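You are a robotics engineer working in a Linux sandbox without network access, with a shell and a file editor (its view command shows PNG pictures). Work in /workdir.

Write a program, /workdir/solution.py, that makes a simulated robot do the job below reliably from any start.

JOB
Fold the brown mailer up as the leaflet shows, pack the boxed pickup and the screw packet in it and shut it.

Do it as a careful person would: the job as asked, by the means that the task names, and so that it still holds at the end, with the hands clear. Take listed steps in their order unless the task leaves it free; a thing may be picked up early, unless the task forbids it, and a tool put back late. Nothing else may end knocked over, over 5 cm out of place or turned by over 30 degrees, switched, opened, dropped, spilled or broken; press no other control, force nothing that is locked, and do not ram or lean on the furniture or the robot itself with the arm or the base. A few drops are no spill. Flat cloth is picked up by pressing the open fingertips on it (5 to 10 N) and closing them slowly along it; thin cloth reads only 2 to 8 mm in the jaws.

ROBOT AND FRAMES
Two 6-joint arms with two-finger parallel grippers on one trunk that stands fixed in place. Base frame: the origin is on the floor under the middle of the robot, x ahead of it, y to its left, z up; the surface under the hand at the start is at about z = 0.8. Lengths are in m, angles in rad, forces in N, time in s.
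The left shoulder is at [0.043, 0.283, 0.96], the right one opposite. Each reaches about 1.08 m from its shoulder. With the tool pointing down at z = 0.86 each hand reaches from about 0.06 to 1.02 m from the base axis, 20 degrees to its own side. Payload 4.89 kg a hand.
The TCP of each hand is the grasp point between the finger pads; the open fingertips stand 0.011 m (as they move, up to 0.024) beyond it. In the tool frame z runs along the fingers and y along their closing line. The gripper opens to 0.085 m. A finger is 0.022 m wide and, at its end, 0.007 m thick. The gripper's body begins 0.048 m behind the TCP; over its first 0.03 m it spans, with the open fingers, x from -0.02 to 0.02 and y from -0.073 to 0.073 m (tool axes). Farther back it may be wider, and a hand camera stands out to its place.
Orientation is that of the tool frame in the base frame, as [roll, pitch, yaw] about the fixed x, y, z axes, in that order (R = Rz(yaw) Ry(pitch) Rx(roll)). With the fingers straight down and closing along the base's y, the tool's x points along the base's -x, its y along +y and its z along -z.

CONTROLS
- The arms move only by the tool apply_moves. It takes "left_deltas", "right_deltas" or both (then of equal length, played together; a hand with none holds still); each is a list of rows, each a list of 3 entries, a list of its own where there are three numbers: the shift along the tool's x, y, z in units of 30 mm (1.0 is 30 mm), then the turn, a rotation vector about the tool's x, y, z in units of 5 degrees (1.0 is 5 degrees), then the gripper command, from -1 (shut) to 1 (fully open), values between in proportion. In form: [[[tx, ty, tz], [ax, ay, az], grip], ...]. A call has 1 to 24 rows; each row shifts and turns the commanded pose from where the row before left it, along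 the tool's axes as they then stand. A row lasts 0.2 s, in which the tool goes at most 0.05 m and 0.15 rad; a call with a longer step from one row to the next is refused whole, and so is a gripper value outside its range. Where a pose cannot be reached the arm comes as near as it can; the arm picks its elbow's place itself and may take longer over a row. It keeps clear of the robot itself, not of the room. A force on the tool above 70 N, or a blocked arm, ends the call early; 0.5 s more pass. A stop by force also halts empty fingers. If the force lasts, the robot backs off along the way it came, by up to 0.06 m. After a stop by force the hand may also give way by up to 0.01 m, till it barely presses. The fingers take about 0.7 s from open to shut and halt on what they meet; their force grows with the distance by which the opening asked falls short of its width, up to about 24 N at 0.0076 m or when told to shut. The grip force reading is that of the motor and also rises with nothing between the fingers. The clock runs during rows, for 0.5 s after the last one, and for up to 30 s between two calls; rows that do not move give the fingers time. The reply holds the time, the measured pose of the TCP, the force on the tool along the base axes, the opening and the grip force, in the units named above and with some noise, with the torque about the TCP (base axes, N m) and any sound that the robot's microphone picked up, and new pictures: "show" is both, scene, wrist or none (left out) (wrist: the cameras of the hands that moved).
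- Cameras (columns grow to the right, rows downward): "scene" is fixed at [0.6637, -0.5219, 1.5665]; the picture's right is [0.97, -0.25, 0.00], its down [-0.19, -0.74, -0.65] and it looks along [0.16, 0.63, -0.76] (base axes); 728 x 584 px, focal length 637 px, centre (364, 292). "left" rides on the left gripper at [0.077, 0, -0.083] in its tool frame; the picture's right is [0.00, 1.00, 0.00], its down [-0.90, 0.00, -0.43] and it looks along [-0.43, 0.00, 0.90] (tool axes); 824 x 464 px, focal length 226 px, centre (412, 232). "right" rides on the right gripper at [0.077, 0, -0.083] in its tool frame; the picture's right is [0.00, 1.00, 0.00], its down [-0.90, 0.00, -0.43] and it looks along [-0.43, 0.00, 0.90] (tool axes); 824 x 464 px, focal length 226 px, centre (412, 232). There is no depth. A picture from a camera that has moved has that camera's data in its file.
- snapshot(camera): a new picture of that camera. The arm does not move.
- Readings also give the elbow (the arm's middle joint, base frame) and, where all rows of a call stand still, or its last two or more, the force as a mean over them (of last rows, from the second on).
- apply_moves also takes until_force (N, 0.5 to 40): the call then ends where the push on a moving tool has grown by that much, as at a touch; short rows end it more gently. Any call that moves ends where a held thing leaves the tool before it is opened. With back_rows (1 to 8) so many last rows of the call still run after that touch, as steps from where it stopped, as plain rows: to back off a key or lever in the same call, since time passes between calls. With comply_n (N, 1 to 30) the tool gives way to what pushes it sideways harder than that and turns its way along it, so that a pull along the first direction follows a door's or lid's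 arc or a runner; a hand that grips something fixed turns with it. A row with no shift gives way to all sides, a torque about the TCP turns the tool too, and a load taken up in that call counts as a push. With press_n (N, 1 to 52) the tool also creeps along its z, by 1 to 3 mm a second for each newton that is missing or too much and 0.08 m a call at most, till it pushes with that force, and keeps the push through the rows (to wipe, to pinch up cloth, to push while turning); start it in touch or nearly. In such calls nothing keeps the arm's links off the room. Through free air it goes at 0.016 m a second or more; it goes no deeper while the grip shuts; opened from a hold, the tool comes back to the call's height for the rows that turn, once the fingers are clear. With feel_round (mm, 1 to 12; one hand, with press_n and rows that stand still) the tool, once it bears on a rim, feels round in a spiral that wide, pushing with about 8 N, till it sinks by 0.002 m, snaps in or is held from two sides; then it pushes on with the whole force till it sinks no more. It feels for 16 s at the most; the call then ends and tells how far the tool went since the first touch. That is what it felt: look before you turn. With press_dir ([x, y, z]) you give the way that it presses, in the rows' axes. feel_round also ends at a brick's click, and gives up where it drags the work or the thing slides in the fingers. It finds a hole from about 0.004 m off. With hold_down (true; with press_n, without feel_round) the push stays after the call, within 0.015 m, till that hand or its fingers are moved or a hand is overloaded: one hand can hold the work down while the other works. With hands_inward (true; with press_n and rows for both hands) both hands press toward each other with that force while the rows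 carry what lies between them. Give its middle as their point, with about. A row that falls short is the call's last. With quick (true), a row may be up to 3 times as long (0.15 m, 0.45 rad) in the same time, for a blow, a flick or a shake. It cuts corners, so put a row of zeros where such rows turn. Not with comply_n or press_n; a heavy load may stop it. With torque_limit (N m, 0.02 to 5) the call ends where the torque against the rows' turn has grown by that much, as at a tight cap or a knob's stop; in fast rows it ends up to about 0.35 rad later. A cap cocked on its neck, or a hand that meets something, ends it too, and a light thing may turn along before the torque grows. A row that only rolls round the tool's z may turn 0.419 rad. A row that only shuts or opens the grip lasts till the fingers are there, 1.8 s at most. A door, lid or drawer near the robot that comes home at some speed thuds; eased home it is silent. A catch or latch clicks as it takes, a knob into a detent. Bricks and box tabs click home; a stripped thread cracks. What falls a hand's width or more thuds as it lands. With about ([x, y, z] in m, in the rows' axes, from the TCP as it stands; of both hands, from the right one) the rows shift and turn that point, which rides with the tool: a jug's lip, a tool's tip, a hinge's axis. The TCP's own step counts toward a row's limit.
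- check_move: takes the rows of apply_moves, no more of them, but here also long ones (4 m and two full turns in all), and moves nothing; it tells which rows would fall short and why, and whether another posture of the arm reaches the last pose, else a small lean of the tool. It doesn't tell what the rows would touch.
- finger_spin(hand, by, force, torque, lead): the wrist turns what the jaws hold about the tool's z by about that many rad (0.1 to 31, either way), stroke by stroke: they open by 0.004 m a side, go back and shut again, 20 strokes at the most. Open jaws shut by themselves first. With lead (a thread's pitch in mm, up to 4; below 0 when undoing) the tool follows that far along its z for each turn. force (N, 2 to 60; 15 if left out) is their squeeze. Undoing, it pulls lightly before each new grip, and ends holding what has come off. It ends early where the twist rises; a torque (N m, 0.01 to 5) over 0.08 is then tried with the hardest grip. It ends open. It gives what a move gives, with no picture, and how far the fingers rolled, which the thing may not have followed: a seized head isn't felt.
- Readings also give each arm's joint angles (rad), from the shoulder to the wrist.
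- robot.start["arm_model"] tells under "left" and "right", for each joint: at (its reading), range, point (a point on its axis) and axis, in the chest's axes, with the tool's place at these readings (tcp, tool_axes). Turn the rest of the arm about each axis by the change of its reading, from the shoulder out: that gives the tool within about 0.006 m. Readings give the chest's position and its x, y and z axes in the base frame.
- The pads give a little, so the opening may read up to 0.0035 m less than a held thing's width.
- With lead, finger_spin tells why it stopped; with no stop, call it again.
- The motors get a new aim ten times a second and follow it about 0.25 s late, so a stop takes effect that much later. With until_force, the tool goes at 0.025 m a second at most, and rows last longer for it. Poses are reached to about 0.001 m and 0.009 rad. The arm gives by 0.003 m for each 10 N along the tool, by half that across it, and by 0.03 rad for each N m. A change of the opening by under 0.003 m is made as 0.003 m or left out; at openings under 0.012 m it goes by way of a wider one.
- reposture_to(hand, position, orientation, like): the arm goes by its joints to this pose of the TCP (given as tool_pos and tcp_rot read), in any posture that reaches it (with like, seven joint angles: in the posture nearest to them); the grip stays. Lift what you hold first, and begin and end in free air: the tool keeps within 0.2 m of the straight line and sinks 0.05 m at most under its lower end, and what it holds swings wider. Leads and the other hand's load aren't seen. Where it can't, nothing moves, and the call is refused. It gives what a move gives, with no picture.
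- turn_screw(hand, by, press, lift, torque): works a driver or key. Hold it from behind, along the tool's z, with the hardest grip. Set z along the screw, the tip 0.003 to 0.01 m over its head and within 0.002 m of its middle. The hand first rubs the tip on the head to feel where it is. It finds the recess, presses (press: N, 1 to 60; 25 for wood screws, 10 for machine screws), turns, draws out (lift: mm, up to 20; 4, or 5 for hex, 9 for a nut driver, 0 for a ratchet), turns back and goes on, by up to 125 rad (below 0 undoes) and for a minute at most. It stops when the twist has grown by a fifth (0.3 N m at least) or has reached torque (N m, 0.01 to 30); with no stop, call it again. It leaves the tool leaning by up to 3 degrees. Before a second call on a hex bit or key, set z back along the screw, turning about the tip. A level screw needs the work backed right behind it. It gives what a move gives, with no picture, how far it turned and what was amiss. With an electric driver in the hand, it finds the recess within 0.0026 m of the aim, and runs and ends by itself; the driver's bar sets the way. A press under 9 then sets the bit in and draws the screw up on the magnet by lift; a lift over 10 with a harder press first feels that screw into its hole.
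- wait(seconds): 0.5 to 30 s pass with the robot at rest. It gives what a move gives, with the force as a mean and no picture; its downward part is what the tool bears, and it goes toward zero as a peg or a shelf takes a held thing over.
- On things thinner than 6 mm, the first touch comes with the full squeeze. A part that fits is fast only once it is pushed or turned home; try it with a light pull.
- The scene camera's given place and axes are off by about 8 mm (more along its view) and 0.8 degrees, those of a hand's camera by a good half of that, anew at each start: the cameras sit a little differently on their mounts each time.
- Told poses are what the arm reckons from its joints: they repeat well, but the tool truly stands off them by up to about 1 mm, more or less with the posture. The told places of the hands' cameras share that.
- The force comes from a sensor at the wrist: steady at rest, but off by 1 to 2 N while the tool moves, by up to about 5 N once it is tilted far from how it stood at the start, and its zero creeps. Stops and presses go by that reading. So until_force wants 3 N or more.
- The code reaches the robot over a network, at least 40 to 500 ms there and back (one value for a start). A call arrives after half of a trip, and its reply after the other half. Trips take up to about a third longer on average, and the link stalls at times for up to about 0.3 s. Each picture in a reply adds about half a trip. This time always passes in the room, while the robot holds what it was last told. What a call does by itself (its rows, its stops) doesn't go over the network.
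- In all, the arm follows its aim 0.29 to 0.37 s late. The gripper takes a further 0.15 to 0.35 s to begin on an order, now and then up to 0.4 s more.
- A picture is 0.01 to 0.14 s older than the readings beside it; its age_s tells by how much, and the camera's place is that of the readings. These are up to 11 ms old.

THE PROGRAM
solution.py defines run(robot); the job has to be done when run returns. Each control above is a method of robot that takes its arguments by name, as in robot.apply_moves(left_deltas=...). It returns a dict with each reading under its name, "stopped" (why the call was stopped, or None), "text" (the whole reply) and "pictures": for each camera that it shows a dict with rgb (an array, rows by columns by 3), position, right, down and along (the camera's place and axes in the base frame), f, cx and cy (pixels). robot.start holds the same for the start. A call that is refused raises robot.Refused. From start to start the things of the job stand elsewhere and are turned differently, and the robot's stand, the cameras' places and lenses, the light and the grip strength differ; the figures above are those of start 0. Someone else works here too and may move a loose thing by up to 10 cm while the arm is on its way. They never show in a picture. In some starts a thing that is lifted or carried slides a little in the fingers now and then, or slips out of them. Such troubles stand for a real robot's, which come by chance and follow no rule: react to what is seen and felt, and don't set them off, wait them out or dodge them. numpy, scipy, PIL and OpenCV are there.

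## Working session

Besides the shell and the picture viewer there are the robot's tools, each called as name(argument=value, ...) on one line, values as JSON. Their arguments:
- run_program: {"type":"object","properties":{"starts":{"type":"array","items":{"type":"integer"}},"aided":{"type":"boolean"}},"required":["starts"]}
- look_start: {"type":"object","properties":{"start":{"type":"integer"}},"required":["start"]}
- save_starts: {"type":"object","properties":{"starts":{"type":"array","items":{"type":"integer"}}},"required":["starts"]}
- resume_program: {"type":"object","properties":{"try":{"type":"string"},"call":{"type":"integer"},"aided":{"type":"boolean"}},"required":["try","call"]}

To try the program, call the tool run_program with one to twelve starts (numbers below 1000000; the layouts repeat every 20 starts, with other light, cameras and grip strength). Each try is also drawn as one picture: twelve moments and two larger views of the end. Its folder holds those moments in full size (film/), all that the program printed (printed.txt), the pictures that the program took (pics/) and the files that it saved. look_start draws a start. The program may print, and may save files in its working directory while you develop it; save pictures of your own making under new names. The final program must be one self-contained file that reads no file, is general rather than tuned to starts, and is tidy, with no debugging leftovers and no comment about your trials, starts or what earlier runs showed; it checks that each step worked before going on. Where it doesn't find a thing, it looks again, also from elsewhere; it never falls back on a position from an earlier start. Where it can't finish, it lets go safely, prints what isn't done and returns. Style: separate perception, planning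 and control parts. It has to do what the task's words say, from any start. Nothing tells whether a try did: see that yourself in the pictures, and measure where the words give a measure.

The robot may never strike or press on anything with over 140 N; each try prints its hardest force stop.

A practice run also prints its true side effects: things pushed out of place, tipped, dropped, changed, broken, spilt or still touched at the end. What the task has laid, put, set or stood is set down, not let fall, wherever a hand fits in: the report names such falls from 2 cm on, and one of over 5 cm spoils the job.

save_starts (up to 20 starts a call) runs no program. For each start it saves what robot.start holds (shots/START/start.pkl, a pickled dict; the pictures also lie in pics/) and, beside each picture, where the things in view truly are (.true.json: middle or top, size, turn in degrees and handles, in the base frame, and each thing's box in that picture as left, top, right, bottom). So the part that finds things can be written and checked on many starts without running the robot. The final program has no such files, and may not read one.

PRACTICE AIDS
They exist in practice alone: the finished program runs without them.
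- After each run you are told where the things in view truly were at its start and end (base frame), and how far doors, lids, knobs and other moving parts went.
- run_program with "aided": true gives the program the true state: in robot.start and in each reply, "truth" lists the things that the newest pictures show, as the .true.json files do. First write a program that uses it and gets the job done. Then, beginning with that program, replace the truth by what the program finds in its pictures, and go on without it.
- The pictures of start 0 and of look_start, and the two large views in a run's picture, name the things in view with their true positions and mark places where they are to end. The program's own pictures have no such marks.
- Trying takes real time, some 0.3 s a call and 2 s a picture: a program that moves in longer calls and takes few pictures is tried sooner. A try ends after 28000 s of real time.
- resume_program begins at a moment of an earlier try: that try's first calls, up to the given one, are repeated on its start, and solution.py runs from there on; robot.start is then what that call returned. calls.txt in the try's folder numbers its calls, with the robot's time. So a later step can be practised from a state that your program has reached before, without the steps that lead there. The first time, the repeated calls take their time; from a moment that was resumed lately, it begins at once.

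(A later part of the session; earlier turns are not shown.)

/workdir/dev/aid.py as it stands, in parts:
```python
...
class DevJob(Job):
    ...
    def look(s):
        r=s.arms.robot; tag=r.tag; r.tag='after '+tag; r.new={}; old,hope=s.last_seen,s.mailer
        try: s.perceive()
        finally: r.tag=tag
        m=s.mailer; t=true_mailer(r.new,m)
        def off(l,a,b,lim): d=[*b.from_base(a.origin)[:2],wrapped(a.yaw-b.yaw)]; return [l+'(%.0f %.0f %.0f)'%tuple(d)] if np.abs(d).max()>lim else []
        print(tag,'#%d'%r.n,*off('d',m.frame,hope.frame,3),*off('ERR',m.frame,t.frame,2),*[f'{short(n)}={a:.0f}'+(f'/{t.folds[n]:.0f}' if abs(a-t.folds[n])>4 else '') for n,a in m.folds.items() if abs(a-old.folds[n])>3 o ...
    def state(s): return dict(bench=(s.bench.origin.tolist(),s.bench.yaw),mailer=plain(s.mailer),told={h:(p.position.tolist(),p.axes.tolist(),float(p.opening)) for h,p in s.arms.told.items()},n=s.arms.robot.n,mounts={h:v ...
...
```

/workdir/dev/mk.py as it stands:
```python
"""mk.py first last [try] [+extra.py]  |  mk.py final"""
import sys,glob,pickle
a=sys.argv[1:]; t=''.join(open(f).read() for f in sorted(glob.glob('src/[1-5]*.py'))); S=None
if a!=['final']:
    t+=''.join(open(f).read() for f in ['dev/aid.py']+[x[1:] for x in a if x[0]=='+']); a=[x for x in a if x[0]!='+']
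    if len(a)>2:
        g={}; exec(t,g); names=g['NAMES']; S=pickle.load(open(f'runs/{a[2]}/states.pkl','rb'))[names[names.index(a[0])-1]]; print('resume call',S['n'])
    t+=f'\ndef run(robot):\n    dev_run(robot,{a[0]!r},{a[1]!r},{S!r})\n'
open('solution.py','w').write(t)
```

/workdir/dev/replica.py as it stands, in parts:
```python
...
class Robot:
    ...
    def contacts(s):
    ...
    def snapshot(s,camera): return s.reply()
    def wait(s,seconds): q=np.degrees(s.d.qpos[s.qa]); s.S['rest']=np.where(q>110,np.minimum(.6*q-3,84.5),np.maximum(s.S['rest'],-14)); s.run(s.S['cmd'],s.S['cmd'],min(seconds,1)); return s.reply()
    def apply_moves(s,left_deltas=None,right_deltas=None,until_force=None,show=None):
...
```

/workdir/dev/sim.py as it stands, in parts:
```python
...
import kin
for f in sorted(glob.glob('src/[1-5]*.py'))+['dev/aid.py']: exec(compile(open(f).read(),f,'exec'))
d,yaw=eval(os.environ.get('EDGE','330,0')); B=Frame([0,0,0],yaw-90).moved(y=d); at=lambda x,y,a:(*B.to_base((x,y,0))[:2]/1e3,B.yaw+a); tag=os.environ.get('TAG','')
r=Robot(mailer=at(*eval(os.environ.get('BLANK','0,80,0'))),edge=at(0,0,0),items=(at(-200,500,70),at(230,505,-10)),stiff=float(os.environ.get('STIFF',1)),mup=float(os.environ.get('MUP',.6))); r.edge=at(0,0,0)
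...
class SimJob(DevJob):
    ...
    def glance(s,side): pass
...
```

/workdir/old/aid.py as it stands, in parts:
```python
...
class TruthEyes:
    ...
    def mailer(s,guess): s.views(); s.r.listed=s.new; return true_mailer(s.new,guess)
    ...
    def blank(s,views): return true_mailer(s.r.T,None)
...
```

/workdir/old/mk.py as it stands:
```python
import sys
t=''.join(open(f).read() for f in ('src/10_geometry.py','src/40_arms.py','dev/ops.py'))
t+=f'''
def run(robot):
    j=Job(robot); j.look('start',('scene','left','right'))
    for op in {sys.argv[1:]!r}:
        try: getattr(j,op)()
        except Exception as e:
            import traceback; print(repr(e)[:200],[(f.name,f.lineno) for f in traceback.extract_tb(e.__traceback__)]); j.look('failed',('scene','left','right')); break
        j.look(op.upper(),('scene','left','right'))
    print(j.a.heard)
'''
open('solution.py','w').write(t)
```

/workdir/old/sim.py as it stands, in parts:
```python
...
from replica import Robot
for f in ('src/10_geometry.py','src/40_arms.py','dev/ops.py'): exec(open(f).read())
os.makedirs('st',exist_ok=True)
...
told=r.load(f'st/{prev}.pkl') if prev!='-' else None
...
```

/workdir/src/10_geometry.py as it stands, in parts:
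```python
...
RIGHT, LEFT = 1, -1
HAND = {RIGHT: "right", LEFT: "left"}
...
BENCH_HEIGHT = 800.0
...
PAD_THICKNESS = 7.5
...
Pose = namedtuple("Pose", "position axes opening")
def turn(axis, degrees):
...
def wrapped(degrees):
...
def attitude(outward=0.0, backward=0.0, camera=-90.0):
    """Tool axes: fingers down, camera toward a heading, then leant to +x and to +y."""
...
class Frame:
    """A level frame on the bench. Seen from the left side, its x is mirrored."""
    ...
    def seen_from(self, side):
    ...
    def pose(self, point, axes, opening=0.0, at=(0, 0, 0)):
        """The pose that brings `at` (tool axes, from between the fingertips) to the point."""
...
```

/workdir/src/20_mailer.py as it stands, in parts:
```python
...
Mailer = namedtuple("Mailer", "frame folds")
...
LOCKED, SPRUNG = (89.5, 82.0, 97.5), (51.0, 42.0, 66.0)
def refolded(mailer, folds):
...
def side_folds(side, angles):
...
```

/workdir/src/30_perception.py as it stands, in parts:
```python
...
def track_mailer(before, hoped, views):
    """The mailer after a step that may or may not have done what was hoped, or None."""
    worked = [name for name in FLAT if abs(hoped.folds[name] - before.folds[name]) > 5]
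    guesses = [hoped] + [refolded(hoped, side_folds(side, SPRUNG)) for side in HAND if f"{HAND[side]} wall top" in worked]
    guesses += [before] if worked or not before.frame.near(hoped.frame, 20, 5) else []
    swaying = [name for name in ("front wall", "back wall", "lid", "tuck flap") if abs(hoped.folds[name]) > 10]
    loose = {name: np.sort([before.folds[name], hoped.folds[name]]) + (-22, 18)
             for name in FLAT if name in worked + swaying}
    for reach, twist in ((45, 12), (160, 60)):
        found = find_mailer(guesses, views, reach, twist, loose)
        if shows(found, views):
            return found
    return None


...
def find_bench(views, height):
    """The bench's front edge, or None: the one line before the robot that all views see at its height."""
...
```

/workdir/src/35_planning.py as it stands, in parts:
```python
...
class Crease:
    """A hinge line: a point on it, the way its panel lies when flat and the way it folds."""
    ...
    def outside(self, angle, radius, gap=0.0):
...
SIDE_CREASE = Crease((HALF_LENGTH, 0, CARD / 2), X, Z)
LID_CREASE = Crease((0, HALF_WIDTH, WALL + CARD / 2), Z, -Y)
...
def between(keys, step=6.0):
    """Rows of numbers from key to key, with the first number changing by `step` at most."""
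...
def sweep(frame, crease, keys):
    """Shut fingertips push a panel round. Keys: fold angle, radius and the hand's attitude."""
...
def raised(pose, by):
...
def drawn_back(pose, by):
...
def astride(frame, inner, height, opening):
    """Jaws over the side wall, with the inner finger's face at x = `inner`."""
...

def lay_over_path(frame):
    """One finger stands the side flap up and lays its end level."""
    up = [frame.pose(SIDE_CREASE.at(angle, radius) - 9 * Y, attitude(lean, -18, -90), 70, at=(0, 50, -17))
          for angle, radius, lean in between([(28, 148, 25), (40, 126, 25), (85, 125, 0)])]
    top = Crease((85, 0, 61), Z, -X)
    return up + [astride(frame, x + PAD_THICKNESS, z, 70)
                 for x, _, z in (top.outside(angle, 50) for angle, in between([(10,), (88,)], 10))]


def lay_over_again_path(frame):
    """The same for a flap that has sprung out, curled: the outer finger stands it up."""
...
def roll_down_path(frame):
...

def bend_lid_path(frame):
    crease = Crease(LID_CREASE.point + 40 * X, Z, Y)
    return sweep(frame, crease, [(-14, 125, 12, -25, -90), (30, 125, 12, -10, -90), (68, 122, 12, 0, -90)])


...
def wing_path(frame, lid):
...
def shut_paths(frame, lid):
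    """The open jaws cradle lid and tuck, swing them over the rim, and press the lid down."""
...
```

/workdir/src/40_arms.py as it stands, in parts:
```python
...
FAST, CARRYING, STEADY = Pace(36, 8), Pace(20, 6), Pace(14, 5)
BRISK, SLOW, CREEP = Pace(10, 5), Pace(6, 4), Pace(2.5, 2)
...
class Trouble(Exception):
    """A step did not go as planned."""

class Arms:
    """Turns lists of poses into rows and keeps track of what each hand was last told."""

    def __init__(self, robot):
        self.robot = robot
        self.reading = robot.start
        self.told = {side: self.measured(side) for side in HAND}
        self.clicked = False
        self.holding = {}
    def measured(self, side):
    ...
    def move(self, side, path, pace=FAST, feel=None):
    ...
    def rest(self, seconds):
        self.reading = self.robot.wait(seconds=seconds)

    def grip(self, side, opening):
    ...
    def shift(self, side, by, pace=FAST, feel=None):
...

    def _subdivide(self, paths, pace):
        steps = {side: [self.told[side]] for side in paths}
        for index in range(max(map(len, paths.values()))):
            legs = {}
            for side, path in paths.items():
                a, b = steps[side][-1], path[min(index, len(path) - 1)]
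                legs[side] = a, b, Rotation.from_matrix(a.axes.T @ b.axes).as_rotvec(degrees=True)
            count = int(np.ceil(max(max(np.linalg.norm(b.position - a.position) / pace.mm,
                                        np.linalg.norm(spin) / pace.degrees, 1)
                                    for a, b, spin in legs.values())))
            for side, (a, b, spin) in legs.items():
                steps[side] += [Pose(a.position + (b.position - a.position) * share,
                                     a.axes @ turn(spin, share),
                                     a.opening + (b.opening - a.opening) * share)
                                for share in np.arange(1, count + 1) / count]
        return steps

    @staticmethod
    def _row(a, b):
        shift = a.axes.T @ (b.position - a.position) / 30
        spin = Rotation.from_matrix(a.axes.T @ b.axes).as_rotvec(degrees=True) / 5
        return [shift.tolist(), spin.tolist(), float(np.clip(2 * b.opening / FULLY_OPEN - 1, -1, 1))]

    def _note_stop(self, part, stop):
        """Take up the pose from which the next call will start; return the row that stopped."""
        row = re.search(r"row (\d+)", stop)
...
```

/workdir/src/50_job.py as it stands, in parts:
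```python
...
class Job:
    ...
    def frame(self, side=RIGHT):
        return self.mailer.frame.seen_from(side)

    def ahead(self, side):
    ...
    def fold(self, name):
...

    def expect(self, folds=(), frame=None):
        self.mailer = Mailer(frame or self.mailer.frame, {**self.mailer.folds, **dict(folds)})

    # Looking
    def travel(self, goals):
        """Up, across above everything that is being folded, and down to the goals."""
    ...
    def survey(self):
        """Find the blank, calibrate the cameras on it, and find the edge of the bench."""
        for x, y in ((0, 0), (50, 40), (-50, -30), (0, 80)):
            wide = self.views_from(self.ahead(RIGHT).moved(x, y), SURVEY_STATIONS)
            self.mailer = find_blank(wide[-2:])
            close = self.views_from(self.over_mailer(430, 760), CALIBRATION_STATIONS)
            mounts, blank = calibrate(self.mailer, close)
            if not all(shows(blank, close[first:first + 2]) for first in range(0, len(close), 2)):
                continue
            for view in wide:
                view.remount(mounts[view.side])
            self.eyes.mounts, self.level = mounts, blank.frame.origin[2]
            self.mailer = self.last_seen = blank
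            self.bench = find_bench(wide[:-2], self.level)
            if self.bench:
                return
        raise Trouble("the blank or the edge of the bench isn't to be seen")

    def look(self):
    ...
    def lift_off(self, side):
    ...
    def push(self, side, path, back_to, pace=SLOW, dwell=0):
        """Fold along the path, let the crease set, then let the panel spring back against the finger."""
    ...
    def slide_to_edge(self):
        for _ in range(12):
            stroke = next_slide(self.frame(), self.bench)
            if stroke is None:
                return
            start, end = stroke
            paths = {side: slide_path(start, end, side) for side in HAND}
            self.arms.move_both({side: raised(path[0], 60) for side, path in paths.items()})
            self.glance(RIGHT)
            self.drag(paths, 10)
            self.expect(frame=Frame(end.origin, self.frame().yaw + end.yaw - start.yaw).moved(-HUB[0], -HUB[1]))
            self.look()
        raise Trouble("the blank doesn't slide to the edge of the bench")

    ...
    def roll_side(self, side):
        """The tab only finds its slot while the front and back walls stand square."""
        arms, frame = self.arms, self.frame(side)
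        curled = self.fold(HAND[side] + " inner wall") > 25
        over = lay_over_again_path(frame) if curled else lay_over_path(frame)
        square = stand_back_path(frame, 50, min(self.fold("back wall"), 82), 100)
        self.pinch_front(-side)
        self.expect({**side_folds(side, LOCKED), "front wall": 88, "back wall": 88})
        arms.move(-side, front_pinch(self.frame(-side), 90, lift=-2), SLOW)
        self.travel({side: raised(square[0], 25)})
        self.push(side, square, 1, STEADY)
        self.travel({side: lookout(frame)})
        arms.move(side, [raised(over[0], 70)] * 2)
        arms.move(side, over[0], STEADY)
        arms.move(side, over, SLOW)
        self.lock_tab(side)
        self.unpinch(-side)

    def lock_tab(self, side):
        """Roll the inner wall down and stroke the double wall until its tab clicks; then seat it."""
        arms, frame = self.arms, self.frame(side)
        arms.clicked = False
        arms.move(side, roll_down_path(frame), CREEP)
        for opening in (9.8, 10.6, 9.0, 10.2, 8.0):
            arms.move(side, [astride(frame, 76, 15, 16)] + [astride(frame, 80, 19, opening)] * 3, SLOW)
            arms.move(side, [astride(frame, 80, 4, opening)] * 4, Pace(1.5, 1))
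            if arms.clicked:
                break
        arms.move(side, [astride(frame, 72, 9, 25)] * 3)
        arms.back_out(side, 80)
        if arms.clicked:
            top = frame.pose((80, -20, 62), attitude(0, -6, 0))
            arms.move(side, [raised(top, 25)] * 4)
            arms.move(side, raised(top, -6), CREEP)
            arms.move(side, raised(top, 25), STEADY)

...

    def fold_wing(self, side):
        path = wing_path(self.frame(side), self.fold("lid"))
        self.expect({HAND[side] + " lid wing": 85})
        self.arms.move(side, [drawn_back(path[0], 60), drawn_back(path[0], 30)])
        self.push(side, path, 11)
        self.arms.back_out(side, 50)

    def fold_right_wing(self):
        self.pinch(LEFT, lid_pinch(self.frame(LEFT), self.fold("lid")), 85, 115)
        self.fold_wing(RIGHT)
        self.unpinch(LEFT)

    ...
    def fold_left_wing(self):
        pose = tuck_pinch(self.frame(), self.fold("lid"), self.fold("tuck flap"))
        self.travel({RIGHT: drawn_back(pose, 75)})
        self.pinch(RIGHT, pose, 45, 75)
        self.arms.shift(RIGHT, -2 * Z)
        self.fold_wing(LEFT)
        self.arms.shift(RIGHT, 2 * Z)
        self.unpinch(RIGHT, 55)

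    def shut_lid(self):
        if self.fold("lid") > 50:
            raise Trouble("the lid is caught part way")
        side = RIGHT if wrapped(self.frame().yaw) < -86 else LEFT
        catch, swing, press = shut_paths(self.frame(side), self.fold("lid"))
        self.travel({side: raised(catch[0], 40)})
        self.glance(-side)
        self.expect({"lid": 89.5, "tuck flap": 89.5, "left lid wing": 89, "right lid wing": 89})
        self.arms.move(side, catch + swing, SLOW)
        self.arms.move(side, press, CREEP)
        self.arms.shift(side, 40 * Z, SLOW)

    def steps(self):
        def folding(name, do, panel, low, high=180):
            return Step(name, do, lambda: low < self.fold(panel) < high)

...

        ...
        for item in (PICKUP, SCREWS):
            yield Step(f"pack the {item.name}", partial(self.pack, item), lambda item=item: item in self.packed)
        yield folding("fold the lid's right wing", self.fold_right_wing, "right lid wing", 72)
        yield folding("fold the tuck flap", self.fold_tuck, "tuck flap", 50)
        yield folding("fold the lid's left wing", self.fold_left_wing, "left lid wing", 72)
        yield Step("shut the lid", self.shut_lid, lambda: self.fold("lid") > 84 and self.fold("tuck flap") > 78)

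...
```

```bash
cd /workdir && python3 - <<'E'
p='src/40_arms.py'; t=open(p).read()
a=t.index('    def _subdivide'); b=t.index('    @staticmethod')
t=t[:a]+'''    def _subdivide(self, paths, pace):
        steps = {side: [self.told[side]] for side in paths}
        for index in range(max(map(len, paths.values()))):
            legs = {side: Leg(steps[side][-1], path[min(index, len(path) - 1)]) for side, path in paths.items()}
            count = max(leg.rows(pace) for leg in legs.values())
            for side, leg in legs.items():
                steps[side] += [leg.at(row / count) for row in range(1, count + 1)]
        return steps

'''+t[b:]
t=t.replace('class Arms:','''class Leg:
    """The straight way between two poses. On a half turn the camera passes on the robot's side."""

    def __init__(self, a, b):
        before, after = (np.degrees(np.arctan2(-pose.axes[1, 0], -pose.axes[0, 0])) for pose in (a, b))
        self.a, self.b, self.swing = a, b, after - before if abs(after - before) > 160 else 0.0
        self.spin = Rotation.from_matrix((turn(Z, self.swing) @ a.axes).T @ b.axes).as_rotvec(degrees=True)

    def rows(self, pace):
        return int(np.ceil(max(np.linalg.norm(self.b.position - self.a.position) / pace.mm,
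                               (abs(self.swing) + np.linalg.norm(self.spin)) / pace.degrees, 1)))

    def at(self, share):
        a, b = self.a, self.b
        return Pose(a.position + (b.position - a.position) * share,
                    turn(Z, self.swing * share) @ a.axes @ turn(self.spin, share),
                    a.opening + (b.opening - a.opening) * share)


class Arms:''')
open(p,'w').write(t)
p='src/35_planning.py'; t=open(p).read()
t=t.rstrip('\n')+'''


def press_home_path(frame, lid):
    return sweep(frame, LID_CREASE, [(lid - 10, 66, 0, -8, -90), (92, 66, 0, -8, -90)])

'''
open(p,'w').write(t)
p='src/50_job.py'; t=open(p).read()
t=t.replace('''        return self.mailer.frame.seen_from(side)
''','''        return Frame((*self.mailer.frame.origin[:2], self.level), self.mailer.frame.yaw, side)
''').replace('''    def expect(self, folds=(), frame=None):
        self.mailer = Mailer(frame or self.mailer.frame, {**self.mailer.folds, **dict(folds)})
''','''    def expect(self, folds):
        self.mailer = refolded(self.mailer, folds)

    def expect_at(self, place):
        self.mailer = self.mailer._replace(frame=Frame((*place.origin[:2], self.mailer.frame.origin[2]), place.yaw))
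''').replace('self.expect(frame=','self.expect_at(').replace('''            self.eyes.mounts, self.level = mounts, blank.frame.origin[2]
            self.mailer = self.last_seen = blank
            self.bench = find_bench(wide[:-2], self.level)
''','''            self.eyes.mounts, self.mailer, self.last_seen = mounts, blank, blank
            # The pictures give the bench's height to a few mm; where they agree, the told one is finer.
            height = blank.frame.origin[2]
            self.level = BENCH_HEIGHT if abs(height - BENCH_HEIGHT) < 5 else height
            self.bench = find_bench(wide[:-2], height)
''')
t=t.replace('''    def fold_wing(self, side):
        path = wing_path(self.frame(side), self.fold("lid"))
        self.expect({HAND[side] + " lid wing": 85})
        self.arms.move(side, [drawn_back(path[0], 60), drawn_back(path[0], 30)])
        self.push(side, path, 11)
''','''    def fold_wing(self, side, dwell):
        """A wing has to stay square by itself to pass the side wall; the longer held, the more it sets."""
        name, path = HAND[side] + " lid wing", wing_path(self.frame(side), self.fold("lid"))
        if self.fold(name) > 70:
            dwell = np.clip((89 - self.fold(name)) / 3, 0.5, 4)
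        self.expect({name: 89})
        self.arms.move(side, [drawn_back(path[0], 60), drawn_back(path[0], 30)])
        self.push(side, path, 11, dwell=dwell)
''').replace('self.fold_wing(RIGHT)','self.fold_wing(RIGHT, 0.8)').replace('self.fold_wing(LEFT)','self.fold_wing(LEFT, 2.0)').replace('lid wing", 72)','lid wing", 85.5)')
a=t.index('    def shut_lid'); b=t.index('    def steps')
t=t[:a]+'''    def swing_lid_in(self):
        side = RIGHT if wrapped(self.frame().yaw) < -86 else LEFT
        catch, swing, press = shut_paths(self.frame(side), self.fold("lid"))
        self.travel({side: raised(catch[0], 40)})
        self.glance(-side)
        self.expect({"lid": 87, "tuck flap": 92})
        self.arms.move(side, catch + swing, SLOW)
        self.arms.move(side, press, CREEP)
        self.arms.shift(side, 40 * Z, SLOW)

    def tucked_in(self):
        return self.fold("lid") + self.fold("tuck flap") > 166

    def shut_lid(self):
        if self.fold("lid") < 50:
            self.swing_lid_in()
            self.look()
        if not self.tucked_in():
            raise Trouble("the tuck flap isn't inside the front wall")
        path = press_home_path(self.frame(), self.fold("lid"))
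        self.arms.move(RIGHT, raised(path[0], 40))
        self.glance(LEFT)
        self.expect({"lid": 90, "tuck flap": 90})
        self.arms.move(RIGHT, path[0], STEADY)
        self.arms.move(RIGHT, path, CREEP, feel=25)
        self.lift_off(RIGHT)

'''+t[b:]
t=t.replace('self.fold("lid") > 84 and self.fold("tuck flap") > 78','self.fold("lid") > 85 and self.tucked_in()')
open(p,'w').write(t)
p='src/30_perception.py'; t=open(p).read()
t=t.replace("if abs(hoped.folds[name] - before.folds[name]) > 5]","if hoped.folds[name] != before.folds[name]]")
open(p,'w').write(t)
p='src/40_arms.py'; t=open(p).read()
t=t.replace("wait(seconds=seconds)","wait(seconds=float(seconds))")
open(p,'w').write(t)
p='dev/aid.py'; t=open(p).read()
t=t.replace("or abs(a-t.folds[n])>12]","or abs(a-t.folds[n])>16]")
open(p,'w').write(t)
E
(EDGE=420,-10 BLANK=-74,74,0 TAG=a timeout 560 python3 dev/sim.py pack1 shut > /tmp/o1 2>&1 &)
cp st/aliftR.pkl st/dliftR.pkl
PATCH='
old=SimJob.lock_tab
def once(s,side):
    SimJob.lock_tab=old; a=s.arms; f=s.frame(side); a.move(side,roll_down_path(f),CREEP); a.move(side,[astride(f,72,9,25)]*3); a.back_out(side,80)
SimJob.lock_tab=once' EDGE=420,-10 BLANK=-74,74,0 TAG=d timeout 560 python3 dev/sim.py sideR sideR; sleep 20; echo; cat /tmp/o1
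```

```text
sideR #218 fw=89 bw=89 rfe=90 rbe=90 row=89 rwt=77 riw=96 #207 click; 
pack1 #320; 
      BODY -13 ('l', 26, 'joint-2') 110

      odd: L+coupler~lid 4
pack2 #345; wingR #365 l=-14 rlw=85; wingR #385 d(4 0 1); wingR #405 d(4 0 1); wingR #425 d(4 0 1); FAILED wingR Trouble("4 attempts to fold the lid's right wing failed") [('carry_out', 468)] []
```

```bash
cd /workdir && python3 - <<'E'
p='dev/replica.py'; t=open(p).read()
t=t.replace("np.where(q>110,np.minimum(.6*q-3,84.5),np.maximum(s.S['rest'],-14))","np.where(q>110,np.minimum(.6*q-3,84.5),np.maximum(s.S['rest'],-14)) if seconds>8 else s.S['rest']+(q>110)*3*seconds"); open(p,'w').write(t)
E
(EDGE=420,-10 BLANK=-74,74,0 TAG=a timeout 560 python3 dev/sim.py wingR shut > /tmp/o1 2>&1 &)
PATCH='
old=SimJob.lock_tab
def once(s,side):
    SimJob.lock_tab=old; L=r.latch; r.latch=lambda h:0; a=s.arms; f=s.frame(side); a.move(side,roll_down_path(f),CREEP); a.move(side,[astride(f,72,9,25)]*3); a.back_out(side,80); r.latch=L
SimJob.lock_tab=once' EDGE=420,-10 BLANK=-74,74,0 TAG=d timeout 560 python3 dev/sim.py sideR sideR; sleep 5; echo; cat /tmp/o1
```

```text
sideR #218 rwt=46 riw=46 #207 click; While trying to lock the right side wall: stopped in row 10: the force on the tool passed its limit
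sideR #245 d(-16 4 -2) rwt=77 riw=-22 F54; While trying to lock the right side wall: stopped in row 9: the force on the tool passed its limit
sideR #274 d(-17 5 -0) F62; While trying to lock the right side wall: stopped in row 9: the force on the tool passed its limit
sideR #303 d(-18 5 -1) F63; FAILED sideR Trouble('4 attempts to lock the right side wall failed') [('carry_out', 468)] []

wingR #365 d(3 -1 0) rlw=88; 
      odd: Lpalm~left lid wing 4
tuck #384 tf=66; 
      odd: Lpalm~left lid wing 4
wingL #407 llw=91; shut #421 d(0 4 0) l=94 tf=85; shut #433; 
```

```bash
cd /workdir && sed -n 74,78p dev/replica.py | cut -c1-250; PATCH='
for n,a in (("right outer wall",50),("right wall top",41),("right inner wall",65)):
    i=r.hn.index(n); r.S["rest"][i]=a-3; r.d.qpos[r.qa[i]]=np.radians(a); S["mailer"][2][n]=a
ATTEMPTS=1
mv=Arms.move
def move(s,side,path,pace=FAST,feel=None):
    try: return mv(s,side,path,pace,feel)
    finally: q=dict(zip(r.hn,np.degrees(r.d.qpos[r.qa]))); print("%.1f"%r.d.time,[round(q[n]) for n in side_folds(1,LOCKED)],"; ".join(c for c in r.contacts().split("; ") if c[:1]!="L"))
Arms.move=move' EDGE=420,-10 BLANK=-74,74,0 TAG=d timeout 560 python3 dev/sim.py sideR sideR
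```

```text
    def crease(s):
        S=s.S; q=np.degrees(s.d.qpos[s.qa]); g=np.maximum(.555*abs(q)-8,0)
        S['rest']=np.where(q>14,np.maximum(S['rest'],g),np.where(q<-14,np.minimum(S['rest'],-g),S['rest'])); k=s.stiff*s.wd*1.0/np.radians(14); r=np.clip(S['rest'],q-14,q+14)
        for n,v in S['lock'].items(): i=s.hn.index(n); k[i]=4; r[i]=v
        s.m.jnt_stiffness[s.j]=k; s.m.qpos_spring[s.qa]=np.radians(r)
305.1 [47, 38, 62] 
306.2 [47, 38, 62] 
307.1 [47, 38, 62] 
307.8 [46, 38, 62] 
310.2 [47, 38, 62] 
312.7 [46, 39, 63] R-pad~tuck flap 2
314.8 [47, 38, 62] R-pad~tuck flap 2
318.2 [47, 38, 62] 
319.5 [49, 38, 62] R-pad~right inner wall 7; R-pad~right wall top 7
322.6 [69, 38, 62] R+pad~right inner wall 10; R-pad~right outer wall 18
326.7 [67, 39, 66] R+link~right inner wall 7; R-pad~right outer wall 16; R-pad~right wall top 6
328.0 [63, 29, 79] R+link~right inner wall 23; R+pad~right front ear 6; R+pad~right inner wall 13; R-link~right wall top 8; R-pad~right outer wall 48
330.9 [62, 43, 73] R+link~right inner wall 23; R+pad~right front ear 11; R+pad~right inner wall 11; R-link~right wall top 16; R-pad~right outer wall 48
332.2 [62, 40, 72] R+link~right inner wall 20; R+pad~right front ear 13; R+pad~right inner wall 10; R-link~right wall top 16; R-pad~right outer wall 29
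335.1 [62, 45, 71] R+link~right inner wall 23; R+pad~right front ear 15; R+pad~right inner wall 13; R-link~right wall top 18; R-pad~right outer wall 41
336.4 [62, 42, 71] R+link~right inner wall 19; R+pad~right front ear 14; R+pad~right inner wall 10; R-link~right wall top 18; R-pad~right outer wall 28
339.3 [63, 46, 70] R+link~right inner wall 22; R+pad~right front ear 23; R+pad~right inner wall 12; R-link~right wall top 20; R-pad~right outer wall 39
340.6 [62, 43, 71] R+link~right inner wall 18; R+pad~right front ear 19; R+pad~right inner wall 10; R-link~right wall top 19; R-pad~right outer wall 26
343.5 [63, 47, 70] R+link~right inner wall 22; R+pad~right front ear 22; R+pad~right inner wall 12; R-link~right wall top 20; R-pad~right outer wall 37
344.8 [62, 43, 71] R+link~right inner wall 18; R+pad~right front ear 23; R+pad~right inner wall 10; R-link~right wall top 19; R-pad~right outer wall 26
347.7 [63, 47, 70] R+link~right inner wall 21; R+pad~right front ear 25; R+pad~right inner wall 12; R-link~right wall top 21; R-pad~right outer wall 26
348.6 [61, 44, 72] R+link~right inner wall 16; R+pad~right front ear 19; R+pad~right inner wall 10; R-link~right wall top 19; R-pad~right outer wall 25
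350.1 [52, 29, 73] R+link~right inner wall 18; R+pad~right front ear 24; R+pad~right inner wall 8; R-link~right wall top 2; R-pad~right outer wall 38
351.0 [58, 33, 71] R+link~right inner wall 13; R+pad~right front ear 22; R+pad~right inner wall 8; R-pad~right outer wall 36
352.7 [63, 42, 69] R+link~right inner wall 14; R+pad~right front ear 18; R+pad~right inner wall 7; R-pad~right outer wall 27
sideR #226 d(126 66 8) rfe=88 row=76 rwt=25 riw=98 low=-23; FAILED sideR Trouble('1 attempts to lock the right side wall failed') [('carry_out', 468)] []
```

```bash
cd /workdir && python3 - <<'E'
p='src/35_planning.py'; t=open(p).read()
a=t.index('def lay_over_path'); b=t.index('def bend_lid_path')
t=t[:a]+'''def roll_paths(frame):
    """One finger stands the side flap up and lays its end level; then both roll that down."""
    up = [frame.pose(SIDE_CREASE.at(angle, radius) - 9 * Y, attitude(lean, -18, -90), 70, at=(0, 50, -17))
          for angle, radius, lean in between([(28, 148, 25), (40, 126, 25), (85, 125, 0)])]
    top = Crease((85, 0, 61), Z, -X)
    over = [astride(frame, x + PAD_THICKNESS, z, 70)
            for x, _, z in (top.outside(angle, 50) for angle, in between([(10,), (88,)], 10))]
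    return up + over, [astride(frame, *key) for key in ((42, 48, 80), (45, 32, 74), (53, 17, 57), (59, 11, 44))]


def roll_again_paths(frame):
    """The same for a flap that has sprung out curled; here the outer finger has to keep it up."""
    up = [frame.pose(SIDE_CREASE.outside(angle, radius) - 4 * Y, attitude(lean, -18, -90), gap, at=(0, -gap / 2, 0))
          for angle, radius, gap, lean in between([(30, 47, 85, 42), (60, 42, 80, 35), (88, 38, 62, 28)])]
    return up, [astride(frame, *key) for key in ((42, 33, 54), (47, 24, 52), (53, 17, 50), (59, 11, 44))]


'''+t[b:]
open(p,'w').write(t)
p='src/50_job.py'; t=open(p).read()
t=t.replace('over = lay_over_again_path(frame) if curled else lay_over_path(frame)','over, down = roll_again_paths(frame) if curled else roll_paths(frame)')
t=t.replace('''        arms.move(side, over, SLOW)
        self.lock_tab(side)''','''        arms.move(side, over, SLOW)
        arms.clicked = False
        arms.move(side, down, CREEP)
        self.lock_tab(side)''').replace('''        """Roll the inner wall down and stroke the double wall until its tab clicks; then seat it."""
        arms, frame = self.arms, self.frame(side)
        arms.clicked = False
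        arms.move(side, roll_down_path(frame), CREEP)
''','''        """Stroke the double wall downward until its tab clicks home; then seat it."""
        arms, frame = self.arms, self.frame(side)
''').replace('''opening)] * 3, SLOW)
''','''opening)] * 3, SLOW)
            if arms.measured(side).opening > 25:
                arms.grip(side, 70)
                raise Trouble("the inner wall is jammed")
''')
open(p,'w').write(t)
E
cat > /tmp/patch1 <<'E'
for n,a in (("right outer wall",53),("right wall top",44),("right inner wall",69)):
    i=r.hn.index(n); r.S["rest"][i]=a-3; r.d.qpos[r.qa[i]]=np.radians(a); S["mailer"][2][n]=a
ATTEMPTS=1
mv=Arms.move
def move(s,side,path,pace=FAST,feel=None):
    try: return mv(s,side,path,pace,feel)
    finally: q=dict(zip(r.hn,np.degrees(r.d.qpos[r.qa]))); print("%.1f"%r.d.time,[round(q[n]) for n in side_folds(1,LOCKED)],"; ".join(c for c in r.contacts().split("; ") if c[:1]!="L"))
Arms.move=move
E
PATCH="$(cat /tmp/patch1)" EDGE=420,-10 BLANK=-74,74,0 TAG=d timeout 560 python3 dev/sim.py sideR sideR | tail -16
```

```text
312.7 [49, 41, 67] R-pad~tuck flap 2
314.8 [50, 41, 66] R-pad~tuck flap 2
318.2 [50, 41, 66] 
319.5 [50, 41, 66] 
322.0 [87, 41, 66] R-pad~right outer wall 3
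327.8 [88, 63, 95] R+pad~right inner wall 2; R-pad~right outer wall 2
329.1 [90, 61, 119] R+pad~right inner wall 11; R-pad~right outer wall 9
332.0 [90, 82, 99] R+pad~right inner wall 10; R-pad~right outer wall 11
332.9 [89, 81, 99] 
334.4 [89, 81, 99] 
337.7 [89, 81, 99] 
340.6 [90, 83, 98] R+pad~right wall top 27
341.5 [89, 81, 99] R+pad~right wall top 18
342.4 [89, 81, 99] 
344.1 [89, 81, 99] 
sideR #222 fw=89 bw=89 rfe=90 rbe=90 row=89 rwt=81 riw=99 #206 click; 
```

```bash
cd /workdir && python3 dev/mk.py survey shut && python3 -c "import solution"
```

```text
(no output)
```

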